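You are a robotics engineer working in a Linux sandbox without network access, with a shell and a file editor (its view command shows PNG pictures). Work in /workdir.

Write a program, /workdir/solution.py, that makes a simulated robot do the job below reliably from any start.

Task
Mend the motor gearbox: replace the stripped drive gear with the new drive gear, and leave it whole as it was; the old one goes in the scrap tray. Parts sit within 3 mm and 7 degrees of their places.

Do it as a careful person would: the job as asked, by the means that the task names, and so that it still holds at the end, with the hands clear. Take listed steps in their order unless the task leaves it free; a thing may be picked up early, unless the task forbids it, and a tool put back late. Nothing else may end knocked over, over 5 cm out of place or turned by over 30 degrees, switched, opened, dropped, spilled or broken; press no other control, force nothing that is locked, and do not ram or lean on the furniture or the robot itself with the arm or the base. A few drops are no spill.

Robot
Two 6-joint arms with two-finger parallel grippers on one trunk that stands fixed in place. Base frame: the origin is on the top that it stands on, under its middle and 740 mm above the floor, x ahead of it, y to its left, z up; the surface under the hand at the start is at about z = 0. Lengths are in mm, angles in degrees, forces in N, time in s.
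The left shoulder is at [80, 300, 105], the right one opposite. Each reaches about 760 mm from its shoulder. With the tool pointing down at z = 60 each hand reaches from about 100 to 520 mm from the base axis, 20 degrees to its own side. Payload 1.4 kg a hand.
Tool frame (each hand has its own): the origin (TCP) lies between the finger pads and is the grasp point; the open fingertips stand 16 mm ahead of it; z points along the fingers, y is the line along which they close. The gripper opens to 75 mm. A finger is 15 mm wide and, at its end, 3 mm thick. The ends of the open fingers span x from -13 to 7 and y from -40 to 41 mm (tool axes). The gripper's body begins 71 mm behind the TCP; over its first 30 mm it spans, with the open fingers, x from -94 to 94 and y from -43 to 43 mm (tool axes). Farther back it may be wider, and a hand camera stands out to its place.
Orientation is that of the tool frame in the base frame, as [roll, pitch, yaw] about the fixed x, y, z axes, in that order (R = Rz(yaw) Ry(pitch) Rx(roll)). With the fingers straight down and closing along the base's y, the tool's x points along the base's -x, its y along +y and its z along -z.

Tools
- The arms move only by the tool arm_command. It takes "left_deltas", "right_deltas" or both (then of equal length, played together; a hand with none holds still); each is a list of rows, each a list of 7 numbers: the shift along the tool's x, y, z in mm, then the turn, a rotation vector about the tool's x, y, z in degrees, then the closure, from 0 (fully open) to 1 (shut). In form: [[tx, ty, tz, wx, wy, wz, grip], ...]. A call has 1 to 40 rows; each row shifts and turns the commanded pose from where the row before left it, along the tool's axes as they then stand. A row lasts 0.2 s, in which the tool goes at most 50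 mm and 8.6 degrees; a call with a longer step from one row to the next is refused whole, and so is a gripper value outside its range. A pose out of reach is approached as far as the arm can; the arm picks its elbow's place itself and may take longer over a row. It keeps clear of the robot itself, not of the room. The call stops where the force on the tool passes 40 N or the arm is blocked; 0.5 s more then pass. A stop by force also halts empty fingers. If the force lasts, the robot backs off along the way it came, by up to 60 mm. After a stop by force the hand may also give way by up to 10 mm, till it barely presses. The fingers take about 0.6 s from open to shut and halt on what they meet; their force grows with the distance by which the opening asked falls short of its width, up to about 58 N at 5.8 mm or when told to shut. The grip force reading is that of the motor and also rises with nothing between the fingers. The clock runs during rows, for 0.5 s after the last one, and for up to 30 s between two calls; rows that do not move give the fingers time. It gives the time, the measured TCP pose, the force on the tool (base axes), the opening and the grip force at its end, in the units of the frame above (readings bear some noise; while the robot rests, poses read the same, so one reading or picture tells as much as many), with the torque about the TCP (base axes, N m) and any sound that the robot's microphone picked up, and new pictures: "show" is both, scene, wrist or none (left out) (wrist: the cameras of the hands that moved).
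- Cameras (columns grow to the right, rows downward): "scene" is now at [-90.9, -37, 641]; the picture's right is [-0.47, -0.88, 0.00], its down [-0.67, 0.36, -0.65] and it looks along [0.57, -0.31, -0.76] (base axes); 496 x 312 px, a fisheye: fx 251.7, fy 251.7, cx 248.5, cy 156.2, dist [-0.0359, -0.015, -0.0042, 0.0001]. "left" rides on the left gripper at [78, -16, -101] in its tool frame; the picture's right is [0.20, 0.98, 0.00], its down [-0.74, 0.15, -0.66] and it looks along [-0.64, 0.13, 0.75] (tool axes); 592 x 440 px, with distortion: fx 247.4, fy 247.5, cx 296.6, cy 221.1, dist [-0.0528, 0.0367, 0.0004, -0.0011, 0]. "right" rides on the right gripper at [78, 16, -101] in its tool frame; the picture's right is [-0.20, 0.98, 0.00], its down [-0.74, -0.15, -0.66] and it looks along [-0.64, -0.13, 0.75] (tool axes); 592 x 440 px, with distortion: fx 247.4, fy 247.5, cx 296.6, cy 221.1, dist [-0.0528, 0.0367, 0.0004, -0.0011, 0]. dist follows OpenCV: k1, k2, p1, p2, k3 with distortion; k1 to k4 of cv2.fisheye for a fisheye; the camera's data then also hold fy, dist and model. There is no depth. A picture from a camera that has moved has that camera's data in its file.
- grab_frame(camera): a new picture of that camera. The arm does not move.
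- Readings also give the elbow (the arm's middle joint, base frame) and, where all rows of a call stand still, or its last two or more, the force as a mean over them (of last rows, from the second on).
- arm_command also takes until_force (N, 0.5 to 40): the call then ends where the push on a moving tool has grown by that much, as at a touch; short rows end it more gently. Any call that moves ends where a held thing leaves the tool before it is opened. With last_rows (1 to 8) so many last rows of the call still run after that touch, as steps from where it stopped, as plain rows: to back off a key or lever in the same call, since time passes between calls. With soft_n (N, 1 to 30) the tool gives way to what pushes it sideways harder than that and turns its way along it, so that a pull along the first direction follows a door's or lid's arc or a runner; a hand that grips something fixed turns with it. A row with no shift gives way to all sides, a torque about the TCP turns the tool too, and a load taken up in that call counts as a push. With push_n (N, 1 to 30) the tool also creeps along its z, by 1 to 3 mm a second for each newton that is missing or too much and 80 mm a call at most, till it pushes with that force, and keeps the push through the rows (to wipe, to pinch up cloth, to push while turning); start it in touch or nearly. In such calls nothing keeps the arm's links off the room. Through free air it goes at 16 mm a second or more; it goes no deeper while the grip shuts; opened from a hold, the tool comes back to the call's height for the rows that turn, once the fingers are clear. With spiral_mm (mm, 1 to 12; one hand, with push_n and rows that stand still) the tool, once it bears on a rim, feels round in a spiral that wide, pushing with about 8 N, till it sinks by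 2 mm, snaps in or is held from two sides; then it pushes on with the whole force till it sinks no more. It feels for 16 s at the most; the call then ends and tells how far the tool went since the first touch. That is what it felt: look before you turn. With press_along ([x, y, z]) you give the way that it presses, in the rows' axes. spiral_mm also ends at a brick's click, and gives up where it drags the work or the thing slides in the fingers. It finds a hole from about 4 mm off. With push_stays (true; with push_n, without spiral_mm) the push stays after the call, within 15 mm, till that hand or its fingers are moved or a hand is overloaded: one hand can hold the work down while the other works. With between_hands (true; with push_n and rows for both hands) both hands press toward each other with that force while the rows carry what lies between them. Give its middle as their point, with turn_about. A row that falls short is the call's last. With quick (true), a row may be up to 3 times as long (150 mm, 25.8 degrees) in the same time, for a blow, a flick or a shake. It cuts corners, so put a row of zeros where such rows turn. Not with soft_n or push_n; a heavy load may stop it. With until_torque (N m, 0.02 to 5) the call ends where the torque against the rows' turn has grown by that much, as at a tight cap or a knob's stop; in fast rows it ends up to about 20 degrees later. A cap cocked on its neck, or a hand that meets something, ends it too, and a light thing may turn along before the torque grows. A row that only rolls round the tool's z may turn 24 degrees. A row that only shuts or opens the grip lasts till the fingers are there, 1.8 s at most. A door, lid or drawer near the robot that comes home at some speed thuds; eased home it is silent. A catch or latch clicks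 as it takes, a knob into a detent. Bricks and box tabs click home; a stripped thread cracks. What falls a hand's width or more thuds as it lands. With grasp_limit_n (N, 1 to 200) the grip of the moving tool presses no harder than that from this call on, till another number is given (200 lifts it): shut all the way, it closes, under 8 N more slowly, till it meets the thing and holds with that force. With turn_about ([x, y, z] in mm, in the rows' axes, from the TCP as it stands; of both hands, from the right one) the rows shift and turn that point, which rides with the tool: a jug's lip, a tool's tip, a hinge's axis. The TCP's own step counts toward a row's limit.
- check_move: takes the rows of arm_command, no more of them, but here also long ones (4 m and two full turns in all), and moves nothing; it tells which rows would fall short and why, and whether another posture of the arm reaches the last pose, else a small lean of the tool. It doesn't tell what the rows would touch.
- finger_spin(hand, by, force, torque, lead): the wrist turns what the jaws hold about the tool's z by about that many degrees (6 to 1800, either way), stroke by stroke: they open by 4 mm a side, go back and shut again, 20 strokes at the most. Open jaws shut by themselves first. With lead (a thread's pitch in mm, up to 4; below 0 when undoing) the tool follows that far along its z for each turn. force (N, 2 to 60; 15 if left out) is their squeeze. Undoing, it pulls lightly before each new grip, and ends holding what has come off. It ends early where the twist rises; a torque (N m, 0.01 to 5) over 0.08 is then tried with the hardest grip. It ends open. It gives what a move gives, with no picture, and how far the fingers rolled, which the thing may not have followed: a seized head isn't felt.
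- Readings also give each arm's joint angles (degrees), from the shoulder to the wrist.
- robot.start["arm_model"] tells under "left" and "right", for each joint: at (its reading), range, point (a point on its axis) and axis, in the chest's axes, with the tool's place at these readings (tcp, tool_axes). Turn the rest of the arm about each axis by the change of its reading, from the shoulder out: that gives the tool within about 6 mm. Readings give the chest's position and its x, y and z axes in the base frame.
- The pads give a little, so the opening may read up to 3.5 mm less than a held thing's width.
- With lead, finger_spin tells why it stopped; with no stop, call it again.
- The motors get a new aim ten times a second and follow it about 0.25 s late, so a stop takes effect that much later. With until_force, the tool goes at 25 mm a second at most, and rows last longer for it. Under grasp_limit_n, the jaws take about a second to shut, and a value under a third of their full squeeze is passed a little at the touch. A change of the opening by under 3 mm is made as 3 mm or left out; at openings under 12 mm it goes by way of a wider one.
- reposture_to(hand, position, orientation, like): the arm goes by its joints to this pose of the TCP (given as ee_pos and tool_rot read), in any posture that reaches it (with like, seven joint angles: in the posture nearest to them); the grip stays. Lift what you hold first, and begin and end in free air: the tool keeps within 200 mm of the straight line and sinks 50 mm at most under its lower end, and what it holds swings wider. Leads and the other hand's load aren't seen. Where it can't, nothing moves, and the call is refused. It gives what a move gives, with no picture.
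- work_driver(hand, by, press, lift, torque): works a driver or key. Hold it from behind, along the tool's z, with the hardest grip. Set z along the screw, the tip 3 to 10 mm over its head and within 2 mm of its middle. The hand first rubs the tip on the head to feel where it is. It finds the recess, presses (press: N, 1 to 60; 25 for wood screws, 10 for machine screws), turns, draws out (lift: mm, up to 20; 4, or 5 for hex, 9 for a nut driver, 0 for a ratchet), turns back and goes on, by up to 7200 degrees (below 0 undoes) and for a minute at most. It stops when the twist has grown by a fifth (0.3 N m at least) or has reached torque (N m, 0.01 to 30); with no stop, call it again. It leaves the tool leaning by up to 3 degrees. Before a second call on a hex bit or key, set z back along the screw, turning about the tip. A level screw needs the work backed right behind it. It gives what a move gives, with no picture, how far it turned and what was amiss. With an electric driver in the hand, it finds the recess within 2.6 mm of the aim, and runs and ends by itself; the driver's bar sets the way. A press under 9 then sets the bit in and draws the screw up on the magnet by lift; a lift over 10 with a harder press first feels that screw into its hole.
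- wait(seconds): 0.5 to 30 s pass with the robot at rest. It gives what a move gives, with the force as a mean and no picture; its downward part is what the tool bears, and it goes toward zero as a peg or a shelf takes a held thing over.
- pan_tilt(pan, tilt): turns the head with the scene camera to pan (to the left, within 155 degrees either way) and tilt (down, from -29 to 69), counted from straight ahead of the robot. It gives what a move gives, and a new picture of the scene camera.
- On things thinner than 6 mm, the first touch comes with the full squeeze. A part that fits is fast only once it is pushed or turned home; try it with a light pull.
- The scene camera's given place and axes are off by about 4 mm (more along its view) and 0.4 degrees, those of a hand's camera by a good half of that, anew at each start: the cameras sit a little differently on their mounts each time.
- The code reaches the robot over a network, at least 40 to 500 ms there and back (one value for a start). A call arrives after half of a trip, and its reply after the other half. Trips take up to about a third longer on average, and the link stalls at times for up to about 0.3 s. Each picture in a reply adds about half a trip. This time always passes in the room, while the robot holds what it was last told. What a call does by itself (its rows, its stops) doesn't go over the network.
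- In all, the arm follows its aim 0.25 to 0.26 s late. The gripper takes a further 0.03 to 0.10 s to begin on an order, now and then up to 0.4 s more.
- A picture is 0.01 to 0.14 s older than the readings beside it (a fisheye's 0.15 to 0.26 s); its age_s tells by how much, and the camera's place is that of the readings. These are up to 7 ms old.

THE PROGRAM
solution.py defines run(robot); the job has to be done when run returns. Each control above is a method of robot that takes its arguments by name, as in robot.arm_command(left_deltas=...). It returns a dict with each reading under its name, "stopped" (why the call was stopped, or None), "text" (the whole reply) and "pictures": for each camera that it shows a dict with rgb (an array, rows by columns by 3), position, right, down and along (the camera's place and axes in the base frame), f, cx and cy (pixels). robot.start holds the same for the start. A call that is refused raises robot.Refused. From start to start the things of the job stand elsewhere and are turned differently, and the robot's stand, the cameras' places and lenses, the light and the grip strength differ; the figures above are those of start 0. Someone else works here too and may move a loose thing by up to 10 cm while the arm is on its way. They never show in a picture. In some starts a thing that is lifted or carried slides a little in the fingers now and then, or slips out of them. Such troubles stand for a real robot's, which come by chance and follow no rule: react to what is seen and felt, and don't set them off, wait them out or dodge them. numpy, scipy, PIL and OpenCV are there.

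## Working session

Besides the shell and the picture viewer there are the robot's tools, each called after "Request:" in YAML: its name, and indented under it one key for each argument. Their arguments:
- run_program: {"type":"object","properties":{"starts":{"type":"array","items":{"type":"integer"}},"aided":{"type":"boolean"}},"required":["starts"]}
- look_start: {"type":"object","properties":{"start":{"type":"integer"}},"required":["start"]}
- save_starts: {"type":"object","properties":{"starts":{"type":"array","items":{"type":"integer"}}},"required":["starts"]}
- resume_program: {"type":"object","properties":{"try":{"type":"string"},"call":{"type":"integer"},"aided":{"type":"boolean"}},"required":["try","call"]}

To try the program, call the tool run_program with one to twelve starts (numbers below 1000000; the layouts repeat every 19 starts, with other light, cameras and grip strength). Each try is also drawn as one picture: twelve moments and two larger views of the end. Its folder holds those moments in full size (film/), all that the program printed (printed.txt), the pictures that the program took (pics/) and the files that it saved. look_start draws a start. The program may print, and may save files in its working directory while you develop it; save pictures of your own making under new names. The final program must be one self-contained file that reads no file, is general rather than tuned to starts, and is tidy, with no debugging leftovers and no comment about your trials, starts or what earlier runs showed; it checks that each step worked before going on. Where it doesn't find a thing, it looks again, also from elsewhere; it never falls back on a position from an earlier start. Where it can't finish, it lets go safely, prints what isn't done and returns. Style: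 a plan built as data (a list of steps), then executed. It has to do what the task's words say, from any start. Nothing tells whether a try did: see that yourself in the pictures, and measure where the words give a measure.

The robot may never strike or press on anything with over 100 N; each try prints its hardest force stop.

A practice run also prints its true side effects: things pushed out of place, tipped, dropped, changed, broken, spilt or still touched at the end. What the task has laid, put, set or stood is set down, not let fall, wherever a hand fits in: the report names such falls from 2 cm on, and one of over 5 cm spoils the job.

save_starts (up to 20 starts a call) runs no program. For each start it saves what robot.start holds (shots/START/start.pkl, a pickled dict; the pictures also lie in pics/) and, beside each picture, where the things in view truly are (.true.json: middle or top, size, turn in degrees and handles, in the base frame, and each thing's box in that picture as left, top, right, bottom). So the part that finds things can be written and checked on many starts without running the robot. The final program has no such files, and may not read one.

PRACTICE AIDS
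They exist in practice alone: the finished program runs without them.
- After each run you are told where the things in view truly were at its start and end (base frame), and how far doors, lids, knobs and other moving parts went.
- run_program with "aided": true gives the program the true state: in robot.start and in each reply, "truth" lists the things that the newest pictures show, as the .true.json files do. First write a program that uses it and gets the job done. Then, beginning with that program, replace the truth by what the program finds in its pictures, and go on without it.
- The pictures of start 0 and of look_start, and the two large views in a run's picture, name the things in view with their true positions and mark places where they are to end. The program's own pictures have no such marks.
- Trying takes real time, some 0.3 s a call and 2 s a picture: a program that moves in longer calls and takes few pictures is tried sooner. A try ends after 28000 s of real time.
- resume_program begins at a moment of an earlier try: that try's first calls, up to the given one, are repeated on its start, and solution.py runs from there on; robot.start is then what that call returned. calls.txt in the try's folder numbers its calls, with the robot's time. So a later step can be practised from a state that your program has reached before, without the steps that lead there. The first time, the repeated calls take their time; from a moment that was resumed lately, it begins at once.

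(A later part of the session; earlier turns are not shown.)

```bash
cd /workdir && ls runs | tail -30 && ls runs/023_start79 && cat runs/023_start79/printed.txt | head -150
```

```text
021_start52
021_start53
021_start54
021_start55
021_start56
021_start57
022_start58
022_start59
022_start60
022_start61
022_start62
022_start63
022_start64
022_start65
022_start66
022_start67
022_start68
022_start69
023_start70
023_start71
023_start72
023_start73
023_start74
023_start75
023_start76
023_start77
023_start78
023_start79
023_start80
023_start81
calls.txt
film
film.png
log.pkl
notes.txt
pics
printed.txt
solution.py
v004h.jpg
v006h.jpg
v008h.jpg
v010h.jpg
v012h.jpg
v013.jpg
v014.jpg
v016.jpg
v017.jpg
v018.jpg
v019.jpg
v020.jpg
v021.jpg
v022.jpg
v024.jpg
v025.jpg
v026.jpg
v027.jpg
v029.jpg
v030.jpg
v031.jpg
v033.jpg
v034.jpg
v035.jpg
v036.jpg
v037.jpg
v038.jpg
v039.jpg
v040.jpg
v041.jpg
v043.jpg
v044.jpg
v045.jpg
v046.jpg
v047.jpg
v048.jpg
v050.jpg
v051.jpg
v052.jpg
v053.jpg
v055.jpg
v056.jpg
v057.jpg
v059.jpg
v062.jpg
v063.jpg
v064.jpg
v065.jpg
v067.jpg
v068.jpg
v069.jpg
v070.jpg
v072.jpg
v073.jpg
v074.jpg
v076.jpg
v079.jpg
v080.jpg
v081.jpg
v082.jpg
v084.jpg
v085.jpg
v086.jpg
v087.jpg
v089.jpg
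v090.jpg
v091.jpg
v092.jpg
v093.jpg
v095.jpg
v096.jpg
v097.jpg
v098.jpg
v100.jpg
v101.jpg
v102.jpg
v103.jpg
v104.jpg
v105.jpg
v107.jpg
v108.jpg
v109.jpg
v110.jpg
v112.jpg
v113.jpg
v114.jpg
v115.jpg
v116.jpg
v117.jpg
v119.jpg
v120.jpg
v121.jpg
v122.jpg
v123.jpg
v125.jpg
v126.jpg
v127.jpg
v128.jpg
v130.jpg
v133.jpg
v134.jpg
v135.jpg
v136.jpg
v137.jpg
v138.jpg
v140.jpg
v142.jpg
v143.jpg
v144.jpg
v145.jpg
v146.jpg
v147.jpg
v148.jpg
v149.jpg
v151.jpg
v152.jpg
v153.jpg
v155.jpg
v156.jpg
v157.jpg
v158.jpg
v159.jpg
v160.jpg
v162.jpg
v163.jpg
v164.jpg
v166.jpg
v167.jpg
v168.jpg
v169.jpg
v170.jpg
v172.jpg
v173.jpg
v174.jpg
v175.jpg
v177.jpg
v178.jpg
v179.jpg
v180.jpg
v181.jpg
v182.jpg
v183.jpg
v184.jpg
v185.jpg
v187.jpg
v188.jpg
v193.jpg
v194.jpg
v199.jpg
v200.jpg
v205.jpg
v206.jpg
v211.jpg
v212.jpg
v217.jpg
v218.jpg
v223.jpg
v224.jpg
v229.jpg
v230.jpg
v235.jpg
v236.jpg
v241.jpg
v243.jpg
v246h.jpg
v247.jpg
v248.jpg
v249.jpg
v250.jpg
v251.jpg
v252.jpg
v253.jpg
v254.jpg
v255.jpg
v256.jpg
v257.jpg
v258.jpg
v259.jpg
v260.jpg
v262.jpg
v263.jpg
v264.jpg
v268.jpg
v270.jpg
v273h.jpg
v274.jpg
v275.jpg
v276.jpg
v277.jpg
v278.jpg
v279.jpg
v280.jpg
v281.jpg
v282.jpg
v283.jpg
v284.jpg
v285.jpg
v286.jpg
v287.jpg
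v289.jpg
v290.jpg
v291.jpg
v293.jpg
v296h.jpg
v297.jpg
v298.jpg
v299.jpg
v300.jpg
v301.jpg
v302.jpg
v303.jpg
v304.jpg
v305.jpg
v306.jpg
v307.jpg
v308.jpg
v309.jpg
v310.jpg
v311.jpg
v312.jpg
v314.jpg
v315.jpg
v320.jpg
v321.jpg
v325.jpg
v326.jpg
v327.jpg
v328.jpg
v330.jpg
v331.jpg
v332.jpg
v333.jpg
v334.jpg
v335.jpg
v336.jpg
v337.jpg
v338.jpg
v339.jpg
v340.jpg
v341.jpg
v343.jpg
v346.jpg
v347.jpg
v350h.jpg
v351.jpg
v352.jpg
v353.jpg
v354.jpg
v355.jpg
v356.jpg
v357.jpg
v358.jpg
v359.jpg
v360.jpg
v362.jpg
v363.jpg
v364.jpg
v365.jpg
v366.jpg
v367.jpg
v368.jpg
v369.jpg
v370.jpg
v371.jpg
v372.jpg
v373.jpg
v374.jpg
v375.jpg
v376.jpg
v378.jpg
v379.jpg
v380.jpg
v381.jpg
v382.jpg
v383.jpg
v384.jpg
v385.jpg
v386.jpg
v387.jpg
v389.jpg
v391.jpg
v393.jpg
v396h.jpg
v397.jpg
v398.jpg
v399.jpg
v400.jpg
v401.jpg
v402.jpg
v403.jpg
v405.jpg
v407.jpg
v408.jpg
v409.jpg
v411.jpg
v412.jpg
v414.jpg
v416.jpg
v418.jpg
v419.jpg
v421.jpg
v422.jpg
v424.jpg
v425.jpg
v426.jpg
v427.jpg
v428.jpg
v429.jpg
v430.jpg
v431.jpg
v433.jpg
v435.jpg
v436.jpg
v437.jpg
v439.jpg
v440.jpg
v441.jpg
v442.jpg
v443.jpg
v444.jpg
v445.jpg
v446.jpg
v447.jpg
v448.jpg
v450.jpg
v451.jpg
v452.jpg
v453.jpg
v454.jpg
v455.jpg
v456.jpg
v457.jpg
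v458.jpg
v459.jpg
v461.jpg
v463.jpg
v464.jpg
v465.jpg
v467.jpg
v468.jpg
v469.jpg
v470.jpg
v471.jpg
v472.jpg
v473.jpg
v474.jpg
v475.jpg
v477.jpg
v478.jpg
v479.jpg
v480.jpg
v481.jpg
v483.jpg
v484.jpg
v485.jpg
v486.jpg
v487.jpg
v488.jpg
v489.jpg
v490.jpg
v491.jpg
v493.jpg
v494.jpg
v495.jpg
v496.jpg
v497.jpg
v498.jpg
v499.jpg
v500.jpg
v501.jpg
v502.jpg
v503.jpg
v505.jpg
#50 heard: pop
#59 DROP bearing at [332. 321. 145.]
#60 heard: thud
#60 put left board - the bearing slipped from the fingers
move bearing to board: the bearing slipped from the fingers
#63 find bearing (array([338., 312.,  13.]), 'lean 0', 'yaw -61', None)
   OK bearing board 17 calls
#76 DROP ratchet at [292. 333. 100.]
#77 heard: thud
#77 put left board - the ratchet slipped from the fingers
move ratchet to board: the ratchet slipped from the fingers
#80 find ratchet (array([293., 333.,  13.]), 'lean 0', 'yaw 6', None)
   OK ratchet board 17 calls
#130 DROP spacer at [382. 209. 177.]
#131 heard: thud
#131 put left case - the spacer slipped from the fingers
move spacer to case: the spacer slipped from the fingers
#134 find spacer (array([385., 225.,  18.]), 'lean 0', 'yaw 156', None)
#147 feel left 2 
#148 feel left 3 
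   OK spacer case 26 calls
#182 feel left 2 
#183 feel left 3 
#184 feel left 4.5 
#185 feel left 6 
#185 lower left 2.5 False - the cover stays 9 mm high
move cover to case: the cover stays 9 mm high
#189 settle left 3 board - something is in the way of the left hand
move cover to case: something is in the way of the left hand
#195 settle left 3 board - the left hand halted: stopped in row 5 (left hand): the force on the tool passed its limit at 41 N (the readings are from after the stop); the commanded pose is now the measured one
move cover to case: the left hand halted: stopped in row 5 (left hand): the force on the tool passed its limit at 41 N (the readings are from after the stop); the commanded pose is now the measured one
#201 settle left 3 board - the left hand halted: stopped in row 5 (left hand): the force on the tool passed its limit at 42 N (the readings are from after the stop); the commanded pose is now the measured one
move cover to case: the left hand halted: stopped in row 5 (left hand): the force on the tool passed its limit at 42 N (the readings are from after the stop); the commanded pose is now the measured one
#207 settle left 3 board - the left hand halted: stopped in row 5 (left hand): the force on the tool passed its limit at 41 N (the readings are from after the stop); the commanded pose is now the measured one
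move cover to case: the left hand halted: stopped in row 5 (left hand): the force on the tool passed its limit at 41 N (the readings are from after the stop); the commanded pose is now the measured one
#213 settle left 3 board - the left hand halted: stopped in row 5 (left hand): the force on the tool passed its limit at 42 N (the readings are from after the stop); the commanded pose is now the measured one
move cover to case: the left hand halted: stopped in row 5 (left hand): the force on the tool passed its limit at 42 N (the readings are from after the stop); the commanded pose is now the measured one
#219 settle left 3 board - the left hand halted: stopped in row 5 (left hand): the force on the tool passed its limit at 42 N (the readings are from after the stop); the commanded pose is now the measured one
move cover to case: the left hand halted: stopped in row 5 (left hand): the force on the tool passed its limit at 42 N (the readings are from after the stop); the commanded pose is now the measured one
   FAILED cover case the left hand halted: stopped in row 5 (left hand): the force on the tool passed its limit at 42 N (the readings are from after the stop); the commanded pose is now the measured one [238.0, 437.0, 34.0] 1
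#225 settle left 3 board - the left hand halted: stopped in row 5 (left hand): the force on the tool passed its limit at 43 N (the readings are from after the stop); the commanded pose is now the measured one
letting go: the left hand halted: stopped in row 5 (left hand): the force on the tool passed its limit at 43 N (the readings are from after the stop); the commanded pose is now the measured one
#231 settle left 3 board - something is in the way of the left hand
letting go: something is in the way of the left hand
#237 settle left 3 board - the left hand halted: stopped in row 5 (left hand): the force on the tool passed its limit at 42 N (the readings are from after the stop); the commanded pose is now the measured one
letting go: the left hand halted: stopped in row 5 (left hand): the force on the tool passed its limit at 42 N (the readings are from after the stop); the commanded pose is now the measured one
#241 seize left armature 76.50882813204569 - the armature is not where it was
move armature to case: the armature is not where it was
#260 find armature (array([324., 425.,  79.]), 'lean 0', 'yaw -87', 'rest')
#265 settle left 1.3 armature - the armature does not lie as it seemed to
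move armature to case: the armature does not lie as it seemed to
#287 find armature (array([308., 417.,  78.]), 'lean 0', 'yaw -98', None)
#291 settle left 3 armature - the armature does not lie as it seemed to
move armature to case: the armature does not lie as it seemed to
#312 find armature - the armature was not found
   FAILED armature case the armature was not found [306.0, 410.0, 80.0] 0
#316 settle left 3 board - something is in the way of the left hand
letting go: something is in the way of the left hand
#322 settle left 3 board - something is in the way of the left hand
letting go: something is in the way of the left hand
#330 put left board - the cover is not where it was
letting go: the cover is not where it was
#343 DROP coil at [395. 196. 256.]
#344 put left case - the coil slipped from the fingers
move coil to case: the coil slipped from the fingers
#355 find coil (array([435., 244.,  26.]), 'lean 0', 'yaw 67', None)
#361 settle left 1.3 coil - the coil does not lie as it seemed to
move coil to case: the coil does not lie as it seemed to
#364 find coil (array([435., 244.,  26.]), 'lean 0', 'yaw 53', None)
#368 settle left 3 coil - the coil does not lie as it seemed to
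move coil to case: the coil does not lie as it seemed to
#371 find coil (array([434., 244.,  26.]), 'lean 0', 'yaw 129', None)
#389 put left case - the coil is not where it was
move coil to case: the coil is not where it was
#425 find coil (array([493.,  -9.,  26.]), 'lean 0', 'yaw -20', None)
#432 settle left 1.3 coil - the coil does not lie as it seemed to
move coil to case: the coil does not lie as it seemed to
#437 find coil (array([492.,  -9.,  26.]), 'lean 0', 'yaw 10', None)
#461 put left case - the coil is not where it was
move coil to case: the coil is not where it was
#465 find coil (array([453., -86.,  27.]), 'lean 90', 'yaw -89', None)
#483 put left (None, array([202.,   0.,   0.]), 0)
#505 put left case - the coil is not where it was
move coil to case: the coil is not where it was
   FAILED coil case the coil is not where it was [403.0, -5.0, 39.0] 101
calls 506 time 3441.8 cpu 2174
```

```bash
cd /workdir && cat src/a_head.py src/b_shape.py src/c_models.py
```

```text
"""Mends the motor gearbox: strips it down, scraps the old drive gear, fits the new one and builds it up again.

Things are found and followed by fitting models of their shapes to the edges in the pictures. The same fits tell how far
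each arm's readings are off, so that the hands are steered by sight. Lengths are in mm, angles in degrees, forces in N.
"""
from dataclasses import dataclass
from functools import cache, partial
from itertools import islice, product

import cv2
import numpy as np
from scipy.linalg import block_diag
from scipy.spatial import ConvexHull
from scipy.spatial.distance import cdist
from scipy.spatial.transform import Rotation

PLAN = [
    ("begin",),
    ("find", "tray"), ("find", "spares"), ("find", "board"), ("find", "case"), ("notice", "easel"),
    ("survey", "tray"), ("survey", "board"), ("survey", "case"),
    ("move", "coil", "board"),
    ("move", "armature", "rest"),
    ("move", "cover", "board"),
    ("move", "bearing", "board"),
    ("move", "ratchet", "board"),
    ("move", "spacer", "board"),
    ("move", "old gear", "tray"),
    ("move", "new gear", "case"),
    ("move", "spacer", "case"),
    ("move", "ratchet", "case"),
    ("move", "bearing", "case"),
    ("move", "cover", "case"),
    ("move", "armature", "case"),
    ("move", "coil", "case"),
    ("confirm", "old gear", "tray"),
    ("clear",),
]


# ----------------------------------------------------------------------------- frames

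UP = np.array([0.0, 0.0, 1.0])


def turn(vector):
    """The rotation matrix of a rotation vector in degrees."""
    return cv2.Rodrigues(np.radians(np.asarray(vector, float)))[0]


def turn_of(rotation):
    """The rotation vector, in degrees, of a rotation matrix."""
    return np.degrees(cv2.Rodrigues(np.ascontiguousarray(rotation))[0].ravel())


def frame(place=(0, 0, 0), rotation=None):
    pose = np.eye(4)
    pose[:3, 3] = place
    if rotation is not None:
        pose[:3, :3] = rotation
    return pose


def upright(x, y, yaw=0.0, z=0.0):
    return frame((x, y, z), turn((0, 0, yaw)))


def inverse(pose):
    return frame(-pose[:3, :3].T @ pose[:3, 3], pose[:3, :3].T)


def carry(pose, points):
    return np.asarray(points, float) @ pose[:3, :3].T + pose[:3, 3]


def nudge(six):
    """The frame of a shift (mm) and a turn (degrees)."""
    return frame(six[:3], turn(six[3:]))


def shifted(pose, by):
    return frame(pose[:3, 3] + by, pose[:3, :3])


def above(pose, height):
    return shifted(pose, UP * height)


def gap_between(pose, other):
    """The shift (mm) and the turn (degrees), in base axes, that take `pose` to `other`."""
    return np.r_[other[:3, 3] - pose[:3, 3], turn_of(other[:3, :3] @ pose[:3, :3].T)]


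def apart(pose, other):
    return np.linalg.norm(other[:3, 3] - pose[:3, 3])


def span(pose, other):
    """How far apart two poses are, a degree counting as 6 mm."""
    gap = gap_between(pose, other)
    return max(np.linalg.norm(gap[:3]), 6 * np.linalg.norm(gap[3:]), 1e-6)


def toward(pose, other, share):
    gap = share * gap_between(pose, other)
    return frame(pose[:3, 3] + gap[:3], turn(gap[3:]) @ pose[:3, :3])


def heading(vector):
    return float(np.degrees(np.arctan2(vector[1], vector[0])))


def bearing(angle):
    return np.array([np.cos(np.radians(angle)), np.sin(np.radians(angle)), 0.0])


def lean_of(pose):
    """The angle, in degrees, between a frame's z and the upright."""
    return float(np.degrees(np.arccos(np.clip(pose[2, 2], -1, 1))))


def dot(vectors, others):
    return np.einsum("...i,...i", vectors, others)


def cross(vectors, others):
    return vectors[..., (1, 2, 0)] * others[..., (2, 0, 1)] - vectors[..., (2, 0, 1)] * others[..., (1, 2, 0)]


def unit(vectors):
    return vectors / np.maximum(np.linalg.norm(vectors, axis=-1, keepdims=True), 1e-9)


def tool_axes(course, pitch):
    """Fingers that close level and point `pitch` degrees below the heading `course`."""
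    return turn((0, 0, course)) @ turn((0, 90 + pitch, 0))


def course_of(tool):
    return heading(tool[:3, 1]) - 90


# ----------------------------------------------------------------------------- shapes

def tone(rgb):
    """Log brightness, warmth and greenness: their steps outlast a change of light."""
    log = np.log(np.asarray(rgb, np.float32) + 20)
    red, green, blue = log[..., 0], log[..., 1], log[..., 2]
    return np.stack([0.2 * red + 0.3 * green + 0.1 * blue, red - blue,
                     1.5 * (green - 0.5 * (red + blue))], axis=-1)


COLOURS = {  # a face that looks up, a face that looks sideways
    "table": ((134, 134, 138), (134, 134, 138)),
    "iron": ((85, 85, 92), (47, 48, 52)),
    "black": ((62, 62, 64), (35, 35, 37)),
    "blue": ((66, 67, 73), (50, 50, 55)),
    "orange": ((205, 98, 60), (174, 80, 48)),
    "copper": ((175, 85, 38), (140, 60, 20)),
    "zinc": ((163, 164, 161), (110, 107, 102)),
    "steel": ((170, 167, 161), (98, 94, 88)),
    "brass": ((180, 148, 66), (112, 88, 38)),
    "seal": ((77, 110, 172), (77, 110, 172)),
    "rust": ((106, 74, 53), (52, 34, 22)),
    "teeth": ((143, 138, 131), (110, 108, 105)),
    "slate": ((72, 75, 86), (52, 53, 59)),
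    "shade": ((76, 75, 72), (68, 67, 64)),
    "bush": ((115, 65, 12), (115, 65, 12)),
    "pine": ((200, 166, 117), (115, 90, 58)),
    "oak": ((190, 142, 94), (125, 81, 42)),
    "red": ((143, 40, 36), (117, 32, 32)),
    "paper": ((215, 213, 208), (205, 203, 198)),
    "hole": ((43, 35, 28), (43, 35, 28)),
}
TONES = {name: tone(faces) for name, faces in COLOURS.items()}


class Solid:
    """An upright prism whose outline is a rectangle (half sides a, b) grown by r.

    `edges` names those worth looking for: t(op), f(oot), s(ides). A `hollow` one is open at the top.
    """

    def __init__(self, colour, z0, z1, r, x=0.0, y=0.0, a=0.0, b=0.0, edges="tfs", hollow=False):
        self.colour, self.edges, self.hollow = colour, edges, hollow
        self.z0, self.z1, self.r = z0, z1, r
        self.centre, self.half = np.array([x, y], float), np.array([a, b], float)
        angles = np.radians(np.arange(0, 360, 10 if r > 3 else 45))
        normals = np.c_[np.cos(angles), np.sin(angles), 0 * angles]
        reach = normals[:, :2] @ self.centre + np.abs(normals[:, :2]) @ self.half + r - 0.25
        self.planes = np.vstack([[0, 0, 1, -z1], [0, 0, -1, z0], np.c_[normals, -reach]])
        self.middle = np.array([x, y, (z0 + z1) / 2])
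        self.bound = np.hypot(np.hypot(a, b) + r, (z1 - z0) / 2) + 1
        self.rim, runs = self.outline()
        self.lines = [(np.c_[self.rim, np.full(len(runs), z)], np.c_[runs, np.zeros(len(runs))])
                      for kind, z in (("t", z1), ("f", z0)) if kind in edges]

    def outline(self):
        """The middles and the runs of short pieces round the outline."""
        step = np.clip((self.r + self.half.max()) / 10, 1.0, 5.0)
        signs = np.array([(1, 1), (-1, 1), (-1, -1), (1, -1), (1, 1)])
        knots = []
        for k in range(4):
            angles = np.linspace(k, k + 1, 2 + int(self.r * np.pi / 2 / step)) * np.pi / 2
            arc = signs[k] * self.half + self.r * np.c_[np.cos(angles), np.sin(angles)]
            side = (signs[k + 1] - signs[k]) * self.half
            count = int(np.ceil(np.linalg.norm(side) / step))
            knots += [*arc[:-1], *(arc[-1] + side * i / count for i in range(count))]
        runs = np.roll(knots, -1, axis=0) - knots
        return self.centre + knots + runs / 2, runs

    def samples(self, eye):
        """For each edge seen from `eye`, the middles and the runs of its pieces."""
        if "s" not in self.edges:
            return self.lines
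        rays, ahead = self.rim - eye[:2], self.centre - eye[:2]
        aside = np.arctan2(rays @ (-ahead[1], ahead[0]), rays @ ahead)
        count = max(2, int((self.z1 - self.z0) / 2))
        runs = np.tile(UP * (self.z1 - self.z0) / count, (count, 1))
        return self.lines + [((*widest, self.z0) + runs.cumsum(axis=0) - runs / 2, runs)
                             for widest in self.rim[[aside.argmin(), aside.argmax()]]]

    def distance(self, points):
        beyond = np.abs(points[:, :2] - self.centre) - self.half
        aside = np.linalg.norm(np.maximum(beyond, 0), axis=1) + np.minimum(beyond.max(axis=1), 0) - self.r
        over = np.maximum(self.z0 - points[:, 2], points[:, 2] - self.z1)
        aside = np.abs(aside) if self.hollow else aside
        return np.hypot(np.maximum(aside, 0), np.maximum(over, 0)) + np.minimum(np.maximum(aside, over), 0)


def block(colour, z0, z1, length, width, bevel=0.5, **more):
    return Solid(colour, z0, z1, bevel, a=length / 2 - bevel, b=width / 2 - bevel, **more)


def patch(colour, z, r, **more):
    """A round mark or the mouth of a hole: on a top face or, at a height of nought or less, on the foot."""
    if z <= 0:
        return Solid(colour, z - 0.02, z + 0.1, r, **{"edges": "f", **more})
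    return Solid(colour, z - 0.1, z + 0.02, r, **{"edges": "t", **more})


def marks(height, *rings):
    """Rings (colour, radius), the widest first, that are alike on both faces of a part."""
    return [patch(colour, z, r) for i, (colour, r) in enumerate(rings) for z in (-0.02 * i, height + 0.02 * i)]


def entry(planes, eye, rays, hollow=False):
    """Where rays from `eye` meet a convex body (inf if never), and by which plane they enter it."""
    slope = planes[:, :3] @ rays.T + 1e-12
    at = -(planes[:, :3] @ eye + planes[:, 3])[:, None] / slope
    inward = np.where(slope < 0, at, -np.inf)
    first, last = inward.max(axis=0), np.where(slope > 0, at, np.inf).min(axis=0)
    plane = inward.argmax(axis=0)
    return np.where((first < last) & (last > 0), np.where(hollow & (plane == 0), last, first), np.inf), plane


SPINDLE, MOTOR = -13.0, 13.0
SHAPES = {
    "case": [block("iron", 0, 14.8, 131.7, 109.7, 1.5, edges="t"),
             Solid("iron", 14.8, 25, 26.3, x=SPINDLE, edges="f"),
             Solid("orange", 25, 52, 19, x=SPINDLE, edges="f"),
             Solid("orange", 52, 61.5, 27.9, a=13.1, edges="ts"),
             patch("zinc", 61.5, 27.9, a=13.1, edges=""),
             Solid("zinc", 61.6, 66, 24.5, a=13, edges="", hollow=True),
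             patch("bush", 61.7, 5.3, x=MOTOR),
             Solid("steel", 62, 68, 8, x=SPINDLE, edges=""),
             Solid("steel", 68, 102, 5, x=SPINDLE, edges="s")],
    "cover": [Solid("zinc", 0, 47.5, 28.1, a=13), patch("hole", 47.5, 5.8, x=MOTOR), patch("shade", 0, 25.3, a=13)],
    "coil": [Solid("black", 0, 5.1, 25.8), Solid("copper", 5.1, 8.4, 24, edges=""),
             Solid("black", 8.4, 44, 25.8, edges="tf"), Solid("blue", 10.5, 41.5, 27.3, edges="s"),
             Solid("copper", 44, 47.5, 24, edges=""), Solid("black", 47.5, 52, 25.8), *marks(52, ("hole", 19.5))],
    "armature": [Solid("steel", 0, 6, 2.4, edges=""), Solid("steel", 6, 27, 3.85, edges="s"),
                 Solid("steel", 27, 54.2, 4.9, edges="s"), Solid("black", 54.2, 61.2, 16.9, edges="fs"),
                 Solid("copper", 65.3, 71.3, 15, edges="f"), Solid("blue", 71.3, 104.5, 17.3),
                 Solid("copper", 104.5, 112, 15, edges=""), Solid("copper", 112, 125.1, 10.9, edges="ts"),
                 Solid("steel", 125.1, 137.5, 3.9, edges="s")],
    "bearing": [Solid("steel", 0, 7.8, 12.6, edges="fs"), *marks(7.8, ("seal", 11), ("steel", 7.4), ("hole", 5.3))],
    "ratchet": [Solid("slate", 0, 7.5, 16.1), patch("teeth", 7.5, 16.1, edges=""), patch("blue", 7.52, 8.75),
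                patch("hole", 0, 5.3)],
    "spacer": [Solid("brass", 0, 7.2, 10.1), *marks(7.2, ("hole", 5.2))],
    "old gear": [Solid("rust", 0, 10, 21.4), *marks(10, ("hole", 5.45))],
    "new gear": [Solid("steel", 0, 10, 21.4), *marks(10, ("hole", 5.3))],
    "board": [block("pine", 0, 9, 270.2, 230, edges="t"), block("oak", 9, 24.4, 270.2, 7.7, y=111.2),
              *(Solid("oak", 9, 21, 13, x=x, y=-80, edges="") for x in (-94, -31, 31, 94))],
    "rest": [block("oak", 9, 64.5, 29.3, 29.3), patch("hole", 64.5, 5.65)],
    "spares": [block("pine", 0, 9, 90, 90, edges="t"), block("oak", 9, 24.4, 90, 7.6, y=41.3),
               Solid("oak", 9, 17, 13, y=-5, edges="")],
    "tray": [block("red", 4, 28, 109.2, 109.2, 12, edges="t", hollow=True)],
    "easel": [block("paper", 0, 2, 420, 4, edges="")],
    "leaflet": [block("paper", -2, 0, 420, 110, y=55, edges="t"), block("paper", -2, 0, 420, 190, y=202, edges="")],
}
FIXTURES = ("case", "board", "spares", "tray")
TABLE = (0, 720), (-480, 820)  # along x and y: where a fallen part is looked for; and where the other things are:
REGIONS = {**dict.fromkeys(FIXTURES, ((60, 640), (-480, 680))), "easel": ((360, 680), (-300, 500))}
OFF_LIMITS = [Solid("iron", 0, 92, 1, a=49, b=330), Solid("iron", 0, 600, 84, x=-77),  # the robot's trunk and feet
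              *(Solid("iron", 0, 150, 60, x=68, y=y) for y in (300, -300)),
              Solid("paper", 0, 900, 1, y=-600, a=900, b=120),  # the wall to its right
              Solid("oak", 0, 30, 1, y=1060, a=900, b=200)]  # and what lies on the bench to its left
PARKED_ARM = Solid("iron", 200, 600, 85, x=-130, a=120)  # about the point on the table under its tool


@dataclass(frozen=True)
class Grip:
    width: float
    toe: float  # the height of the fingertips over the face that the part rests on
    along: float = 0.0  # and their distance from its foot
    course: float = 0.0  # degrees between the fingers' course and the part's length


@dataclass(frozen=True)
class Stance:
    """A way in which a part rests on a level face, and how it is gripped then."""
    grips: tuple  # the best first
    pitches: tuple  # of the fingers, the best first
    period: int = 0  # the turn about the upright after which it looks the same; nought if it is round
    tipped: tuple = (0, 0, 0)  # its turn from upright
    foot: tuple = (0, 0, 0)  # the point of it that lies on that face

    def pose(self):
        return frame(rotation=turn(self.tipped)) @ frame(-np.array(self.foot))


RING_PITCHES, FALLEN_PITCHES = (80, 72, 64, 58, 88), (75, 60, 90, 50, 44, 105)


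def lying(width, level, *grips, period=180):
    """The stance of a round part on its side, gripped at this level of its axis or else by the further grips."""
    return Stance((Grip(width, width / 2 - 7), *grips), FALLEN_PITCHES, period, (0, 90, 0), (width / 2, 0, level))


def ring(width, height):
    return Stance((Grip(width, height - 5.5), Grip(width, height - 3.5)), RING_PITCHES), lying(width, height / 2)


STANCES = {  # the first of each is upright
    "coil": (Stance((Grip(54.3, 20), Grip(54.3, 30)), (56, 52)), lying(54.3, 26, Grip(52, 37, course=90))),
    "armature": (Stance((Grip(34.1, 76),), (60, 56, 52)),
                 lying(34.1, 80, Grip(34.1, 13, 16), Grip(21.5, 12, 38), Grip(9.5, 12, -38), period=360)),
    "cover": (Stance((Grip(55.5, 10), Grip(55.5, 29), Grip(55.5, 24, 11), Grip(55.5, 24, -11)),
                     (75, 82, 68, 88, 60), 180),
              Stance((Grip(55.5, 32),), FALLEN_PITCHES, 180, (180, 0, 0), (0, 0, 47.5)),
              *(Stance(tuple(Grip(47.5, 36, along) for along in (0, 20, -20)), FALLEN_PITCHES, 180,
                       (90 * side, 0, 0), (0, -28.1 * side, 23.75)) for side in (1, -1))),
    "bearing": ring(25.5, 8.2),
    "ratchet": (*ring(31.5, 7.5), Stance((Grip(31.5, 2),), RING_PITCHES, 0, (180, 0, 0), (0, 0, 7.5))),
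    "spacer": ring(19.7, 7.2),
    "old gear": ring(42.3, 9),
    "new gear": ring(42.3, 9),
}
WEIGHTS = {"coil": 4.0, "armature": 2.5, "cover": 1.4, "bearing": 0.2, "ratchet": 0.4, "spacer": 0.15,
           "old gear": 0.9, "new gear": 0.9}
ONE_WAY_UP = ("armature", "cover", "ratchet")


def footing(name, pose):
    """The stance that is nearest to a part's pose, and the frame of that stance's foot."""
    return max(((stance, pose @ inverse(stance.pose())) for stance in STANCES[name]), key=lambda pair: pair[1][2, 2])


@dataclass(frozen=True)
class Socket:
    """The place of a part's foot on another thing, and the heights at which to stop on the way down to it."""
    place: tuple
    stops: tuple  # the first is just over the mouth; the others are just over or just past a narrow spot
    snaps: bool = False


ON_SPINDLE = (106.5, 98)
SOCKETS = {
    ("coil", "case"): Socket((MOTOR, 0, 110), (198, 172, 155, 121)),
    ("armature", "case"): Socket((MOTOR, 0, 56), (114, 100, 86, 78, 66)),
    ("cover", "case"): Socket((0, 0, 62), (107, 82, 70), snaps=True),
    ("bearing", "case"): Socket((SPINDLE, 0, 95), ON_SPINDLE),
    ("ratchet", "case"): Socket((SPINDLE, 0, 86), ON_SPINDLE),
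    ("spacer", "case"): Socket((SPINDLE, 0, 78), ON_SPINDLE),
    ("old gear", "case"): Socket((SPINDLE, 0, 68), ON_SPINDLE),
    ("new gear", "case"): Socket((SPINDLE, 0, 68), ON_SPINDLE),
    ("armature", "rest"): Socket((0, 0, 10.6), (68.5, 54, 41, 33)),
    ("new gear", "spares"): Socket((0, -5, 17), (32,)),
}
FLOORS = {"board": (9, 135, 107), "spares": (9, 45, 37), "tray": (4, 48, 48),  # height, half length, half width
          "case": (14.8, 66, 55)}
```

```bash
cd /workdir && cat src/d_view.py src/e_belief.py
```

```text
# ----------------------------------------------------------------------------- pictures

class View:
    """One picture with its lens and its camera's pose; `blinds` are convex bodies that hide what lies behind them."""

    def __init__(self, picture, eye, blinds=()):
        self.eye = eye
        self.focal = np.array([picture["f"], picture["fy"]])
        self.centre = np.array([picture["cx"], picture["cy"]]) - 0.5
        self.dist = np.asarray(picture["dist"], float)
        self.fisheye = picture["model"] == "fisheye"
        self.blinds, self.scene = list(blinds), []
        rgb = np.asarray(picture["rgb"], np.float32)
        self.size = np.array(rgb.shape[1::-1])
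        self.smooth = cv2.GaussianBlur(rgb, (0, 0), 0.6)
        self.tones = {}

    def tone(self, blur):
        if blur not in self.tones:
            self.tones[blur] = cv2.GaussianBlur(tone(self.smooth), (0, 0), blur)
        return self.tones[blur]

    def project(self, points):
        k = self.dist
        if self.fisheye:
            radius = np.maximum(np.hypot(points[..., 0], points[..., 1]), 1e-9)
            angle = np.arctan2(radius, points[..., 2])
            flat = points[..., :2] * (angle * np.polyval([*k[::-1], 1], angle ** 2) / radius)[..., None]
        else:
            x, y = (np.clip(points[..., i] / np.maximum(points[..., 2], 1.0), -2, 2) for i in (0, 1))
            r2 = x * x + y * y
            gain = 1 + r2 * (k[0] + r2 * (k[1] + r2 * k[4]))
            flat = np.stack([x * gain + 2 * k[2] * x * y + k[3] * (r2 + 2 * x * x),
                             y * gain + 2 * k[3] * x * y + k[2] * (r2 + 2 * y * y)], axis=-1)
        return self.centre + self.focal * flat

    def inside(self, pixels, margin=5):
        return ((pixels > margin) & (pixels < self.size - 1 - margin)).all(axis=-1)

    def hides(self, points):
        """Which of these points in the camera's frame lie behind a blind?"""
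        hidden = np.zeros(len(points), bool)
        for planes in self.blinds:
            hidden |= entry(planes, np.zeros(3), points)[0] < 1
        return hidden

    @staticmethod
    def read(image, pixels):
        return cv2.remap(image, np.ascontiguousarray(pixels, np.float32), None, cv2.INTER_LINEAR,
                         borderMode=cv2.BORDER_REPLICATE)


def cast(rays, shapes, poses, up):
    """The distance and the tone of the first solid that each ray meets."""
    depth = np.full(len(rays), np.inf)
    tones = np.tile(TONES["table"][0], (len(rays), 1))
    for solids, pose in zip(shapes, poses):
        eye, local = inverse(pose)[:3, 3], rays @ pose[:3, :3]
        for solid in solids:
            ahead = solid.middle - eye
            near = np.flatnonzero(local @ ahead > np.sqrt(max(ahead @ ahead - solid.bound ** 2, 0)))
            if len(near):
                at, plane = entry(solid.planes, eye, local[near], solid.hollow)
                nearer = at < depth[near]
                depth[near[nearer]] = at[nearer]
                lit = np.clip(solid.planes[plane[nearer], :3] @ (up @ pose[:3, :3]), 0, 1)
                tones[near[nearer]] = np.c_[lit, 1 - lit] @ TONES[solid.colour]
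    return depth, tones


class Edges:
    """Pieces of edge in the camera's frame, each with the step of tone expected across it."""

    def __init__(self, view, points, runs, steps, body, line):
        self.points, self.step, self.body, self.line = points, steps, body, line
        self.pixels = view.project(points)
        self.slopes = np.stack([view.project(points + axis) - self.pixels for axis in 0.1 * np.eye(3)],
                               axis=-1) / 0.1
        along = np.einsum("nij,nj->ni", self.slopes, runs)
        self.normal = unit(along[:, ::-1] * (-1, 1))
        self.length = np.linalg.norm(along, axis=1)

    def motion(self, twists):
        """Pixels moved for a unit of each parameter, given each body's (shift, turn) for it."""
        twist = twists[self.body]
        moved = twist[:, :, :3] + cross(twist[:, :, 3:], self.points[:, None])
        return self.slopes @ moved.transpose(0, 2, 1)

    def likeness(self, view, moves, gap, chosen=slice(None)):
        """How like the expected steps of tone those in the picture are, from -1 to 1."""
        image, pixels = view.tone(gap / 2), (self.pixels[chosen] + moves).astype(np.float32)
        aside, step = (gap * self.normal[chosen]).astype(np.float32), self.step[chosen].astype(np.float32)
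        seen = view.read(image, pixels + aside) - view.read(image, pixels - aside)
        return 2 * dot(seen, step) / (dot(seen, seen) + dot(step, step) + 0.01)

    def match(self, view, spread):
        """For each piece, the offset along its normal to the likeliest edge, and its worth."""
        offsets = np.arange(-np.ceil(2.5 * spread) - 2, np.ceil(2.5 * spread) + 2.1, 0.5)
        line = self.pixels[:, None] + offsets[None, :, None] * self.normal[:, None]
        along = (self.normal[:, ::-1] * (1, -1))[:, None]
        profile = sum(view.read(view.smooth, line + s * along) for s in (-1, 0, 1)) / 3
        strength = np.linalg.norm(profile[:, 3:-1] - profile[:, 1:-3], axis=-1)
        before, peak, after = strength[:, :-2], strength[:, 1:-1], strength[:, 2:]
        tones = tone(profile)
        seen, step = tones[:, 6:] - tones[:, :-6], self.step[:, None]
        agree = dot(seen, step) / np.sqrt((dot(seen, seen) + 0.003) * (dot(step, step) + 0.003))
        sure = np.clip(np.linalg.norm(step, axis=-1) / 0.3, 0, 1)
        worth = (1 - sure) * 0.6 + sure * np.clip(agree, 0, 1) ** 2
        worth = worth * peak ** 2 / (peak ** 2 + 100) * ((peak >= before) & (peak > after))
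        best = (worth * np.exp(-0.5 * (offsets[3:-3] / spread) ** 2)).argmax(axis=1)
        at = np.arange(len(best)), best
        bend = np.minimum(before[at] - 2 * peak[at] + after[at], -1e-6)
        return offsets[3:-3][best] + 0.25 * np.clip((before[at] - after[at]) / bend, -1, 1), worth[at]


def pieces(shapes, poses):
    """All pieces of edge of the shapes: their middles, runs, bodies and lines."""
    points, runs, bodies = [], [], []
    for body, (solids, pose) in enumerate(zip(shapes, poses)):
        eye = inverse(pose)[:3, 3]
        for solid in solids:
            for middles, steps in solid.samples(eye):
                points.append(carry(pose, middles))
                runs.append(steps @ pose[:3, :3].T)
                bodies.append(body)
    lines = np.repeat(np.arange(len(runs)), [len(steps) for steps in runs])
    return np.vstack(points), np.vstack(runs), np.array(bodies)[lines], lines


def sight(view, shapes, poses, first=None):
    """The edges that the shapes, or the `first` few of them, would show at these poses in the camera's frame."""
    points, runs, body, line = pieces(shapes[:first], poses)
    strides = np.clip(2.5 * np.linalg.norm(points, axis=1) // (np.linalg.norm(runs, axis=1) * view.focal[0]), 1, 8)
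    runs = runs * strides[:, None]
    in_picture = (points[:, 2] > 20) & view.inside(view.project(points))
    kept = np.flatnonzero(in_picture & (np.arange(len(runs)) % strides == 0))
    rays, distance = unit(points[kept]), np.linalg.norm(points[kept], axis=1)
    aside = unit(cross(rays, runs[kept])) * 1.3 / view.focal[0]
    depths, tones = cast(unit(np.vstack([rays, rays + aside, rays - aside])), shapes, poses, view.eye[2, :3])
    depths, tones = depths.reshape(3, -1), tones.reshape(3, -1, 3)
    clear = (depths[0] > distance - 1.2) & (depths[1:].max(axis=0) > distance - 3) & ~view.hides(points[kept])
    kept = kept[clear]
    return Edges(view, points[kept], runs[kept], (tones[1] - tones[2])[clear], body[kept], line[kept])


def twists_of(place, values):
    """Each body's motion in the camera's frame for a unit of each parameter."""
    backs = np.array([inverse(pose) for pose in place(values)])
    change = np.array([place(values + step) for step in 0.01 * np.eye(len(values))]) @ backs - np.eye(4)
    return change[:, :, (0, 1, 2, 2, 0, 1), (3, 3, 3, 1, 2, 0)].transpose(1, 0, 2) / 0.01


def search(view, see, place, mean, cov, rng):
    """The likeliest parameters within the whole doubt `cov`, by narrowing random trials."""
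    values, spread, weigh = mean, cov, np.linalg.inv(cov)
    edges = None
    for gap in (6, 6, 4, 4, 3, 2, 2):
        if edges is None:
            edges = see(place(values))
            weight = edges.length * np.clip(np.linalg.norm(edges.step, axis=1), 0, 0.5)
            if weight.sum() < 5:
                break
            chosen = rng.choice(len(weight), 250, p=weight / weight.sum())
            motion = edges.motion(twists_of(place, values))[chosen].reshape(-1, len(mean))
            seen = motion.T @ motion / len(chosen)
        if np.sqrt((seen * spread).sum()) < max(gap / 3, 1.5):
            continue
        trials = rng.standard_normal((1200, len(mean))) @ np.linalg.cholesky(spread).T
        trials[0] = 0
        moves = (trials @ motion.T).reshape(len(trials), -1, 2)
        off = values + trials - mean
        score = edges.likeness(view, moves, gap, chosen).mean(axis=1) - 0.003 * ((off @ weigh) * off).sum(axis=1)
        best = trials[np.argsort(-score)[:40]]
        step = best[:6].mean(axis=0)
        scatter = ((best - step) @ seen * (best - step)).sum(axis=1).mean()
        values, edges = values + step, None
        spread = np.linalg.inv(weigh + seen * 6 / max(scatter, 0.5 * gap ** 2))
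    return values


@dataclass
class Fit:
    values: np.ndarray
    cov: np.ndarray
    shown: np.ndarray  # for each body, the pixels of edge that it should show
    found: np.ndarray  # and the share of them that the picture bears out
    weakest: tuple  # these two for all bodies together, across the direction in which they are least

    def score(self):
        return self.shown @ (self.found - 0.3)


def refine(view, see, place, mean, cov, values, spreads=(3, 2, 1.3, 1, 0.8)):
    """Settles the parameters on the picture's edges, as a Kalman update of (mean, cov)."""
    weigh, twists = np.linalg.inv(cov), twists_of(place, values)
    for spread in spreads:
        edges = see(place(values))
        if len(edges.body) < 10:
            return Fit(mean, cov, np.zeros(len(twists)), np.zeros(len(twists)), (0, 0))
        offset, worth = edges.match(view, spread)
        slope = np.einsum("ni,nik->nk", edges.normal, edges.motion(twists))
        share = edges.length / (4 + np.bincount(edges.line, edges.length)[edges.line] / 12)
        change = np.zeros(len(values))
        for _ in range(4):
            miss = offset - slope @ change
            weight = share * worth / (1 + (miss / (0.7 * spread)) ** 2) ** 2 / 0.5 ** 2
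            gain = weigh + slope.T @ (slope * weight[:, None])
            change = np.linalg.solve(gain, slope.T @ (weight * offset) + weigh @ (mean - values))
        values = values + change
    clear = edges.length * np.clip(np.linalg.norm(edges.step, axis=1) / 0.3, 0.1, 1)
    met = clear * (np.abs(miss) < 1.0) * (worth > 0.25)
    shown, found = (np.bincount(edges.body, lengths, len(twists)) for lengths in (clear, met))
    facing = 2 * (edges.normal @ np.array([bearing(angle)[:2] for angle in range(0, 180, 30)]).T) ** 2
    weakest = (clear @ facing).min(), (met @ facing / (clear @ facing + 1)).min()
    return Fit(values, np.linalg.inv(gain), shown, found / np.maximum(shown, 1), weakest)


# ----------------------------------------------------------------------------- belief

class Belief:
    """Blocks of corrections to the arms and to the things' places, with their joint covariance."""

    def __init__(self):
        self.mean, self.cov = np.zeros(0), np.zeros((0, 0))

    def add(self, doubt):
        self.mean = np.r_[self.mean, np.zeros(len(doubt))]
        self.cov = block_diag(self.cov, np.diag(np.square(doubt, dtype=float)))
        return np.arange(len(self.mean) - len(doubt), len(self.mean))

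    def blur(self, block, doubt):
        self.cov[block, block] += np.square(doubt)

    def fade(self, block, keep, doubt):
        """Keeps the share `keep` of what was learnt about a block that strays by `doubt`."""
        keep = np.broadcast_to(keep, len(block))
        self.mean[block] *= keep
        self.cov[block] *= keep[:, None]
        self.cov[:, block] *= keep
        self.blur(block, np.sqrt(1 - keep ** 2) * doubt)

    def part(self, chosen):
        return self.mean[chosen], self.cov[np.ix_(chosen, chosen)]

    def learn(self, chosen, mean, cov):
        """Takes in a better estimate of the chosen entries."""
        old_mean, old_cov = self.part(chosen)
        gain = np.linalg.solve(old_cov, self.cov[chosen]).T
        self.mean = self.mean + gain @ (mean - old_mean)
        self.cov = self.cov + gain @ (cov - old_cov) @ gain.T
        self.cov = (self.cov + self.cov.T) / 2

    def observe(self, slopes, seen, doubt):
        """Takes in measurements that are linear in the state."""
        gain = np.linalg.solve(slopes @ self.cov @ slopes.T + np.diag(np.square(doubt)), slopes @ self.cov).T
        self.mean = self.mean + gain @ (seen - slopes @ self.mean)
        self.cov = self.cov - gain @ slopes @ self.cov


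def flat(shift, yaw=0.0):
    """The doubt about a thing that stands on a level face."""
    return np.maximum((shift, shift, 0.05, 0.02, 0.02, yaw), 0.02)


class Thing:
    """A rigid thing at the place `seat` on its parent: another thing, a hand, or None for the table."""

    def __init__(self, name, belief):
        self.name, self.shape, self.belief = name, SHAPES[name], belief
        self.block = belief.add(np.ones(6))
        self.parent, self.seat, self.doubt, self.pivot = None, None, None, None
        self.last_seen, self.strayed = None, False
        self.height = max(solid.z1 for solid in self.shape)
        self.outline = np.vstack([np.c_[rim, np.full(len(rim), z)] for solid in self.shape for z in (solid.z0, solid.z1)
                                  for rim in [solid.rim[::1 + len(solid.rim) // 16]]])
        self.radius = np.linalg.norm(self.outline[:, :2], axis=1).max()
        self.middle = frame((MOTOR if name == "case" else 0, 0, self.height / 2))

    def put(self, parent, seat, doubt, pivot=frame()):
        """Sets its place anew, with a doubt that is given along and about the axes of `pivot`."""
        self.parent, self.seat, self.doubt, self.pivot = parent, seat, np.asarray(doubt, float), pivot
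        self.belief.fade(self.block, 0.0, self.doubt)

    def lose(self):
        if self.known():
            self.last_seen, self.strayed = self.pose(), True
            self.put(None, None, self.doubt)

    def pose(self, state=None):
        state = self.belief.mean if state is None else state
        local = self.seat @ self.pivot @ nudge(state[self.block]) @ inverse(self.pivot)
        return local if self.parent is None else self.parent.pose(state) @ local

    def seat_on(self, carrier):
        """Its pose in the frame of a thing that it rides on."""
        local = self.seat @ self.pivot @ nudge(self.belief.mean[self.block]) @ inverse(self.pivot)
        return local if self.parent is carrier else self.parent.seat_on(carrier) @ local

    def centre(self, pose):
        return (pose @ self.middle)[:3, 3]

    def turned(self, pose, by):
        """A pose of it, turned about its middle and in its own axes."""
        return pose @ self.middle @ frame(rotation=turn(by)) @ inverse(self.middle)

    def blocks(self):
        """The entries of the belief that its pose depends on."""
        return self.block if self.parent is None else np.r_[self.block, self.parent.blocks()]

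    def loose(self):
        """Does it lie free on a face, where a nudge may shift it?"""
        return not (self.name in ("rest", "leaflet") or self.in_hand() or socket_of(self, self.parent))

    def in_hand(self):
        return isinstance(self.parent, Arm)

    def known(self):
        return all(thing.seat is not None for thing in self.lineage())

    def lineage(self):
        """The things that it rides on, from the table up, and itself."""
        return (self.parent.lineage() if isinstance(self.parent, Thing) else []) + [self]


def socket_of(part, parent):
    return SOCKETS.get((part.name, parent.name)) if isinstance(parent, Thing) else None


def pose_of(parent):
    return np.eye(4) if parent is None else parent.pose()
```

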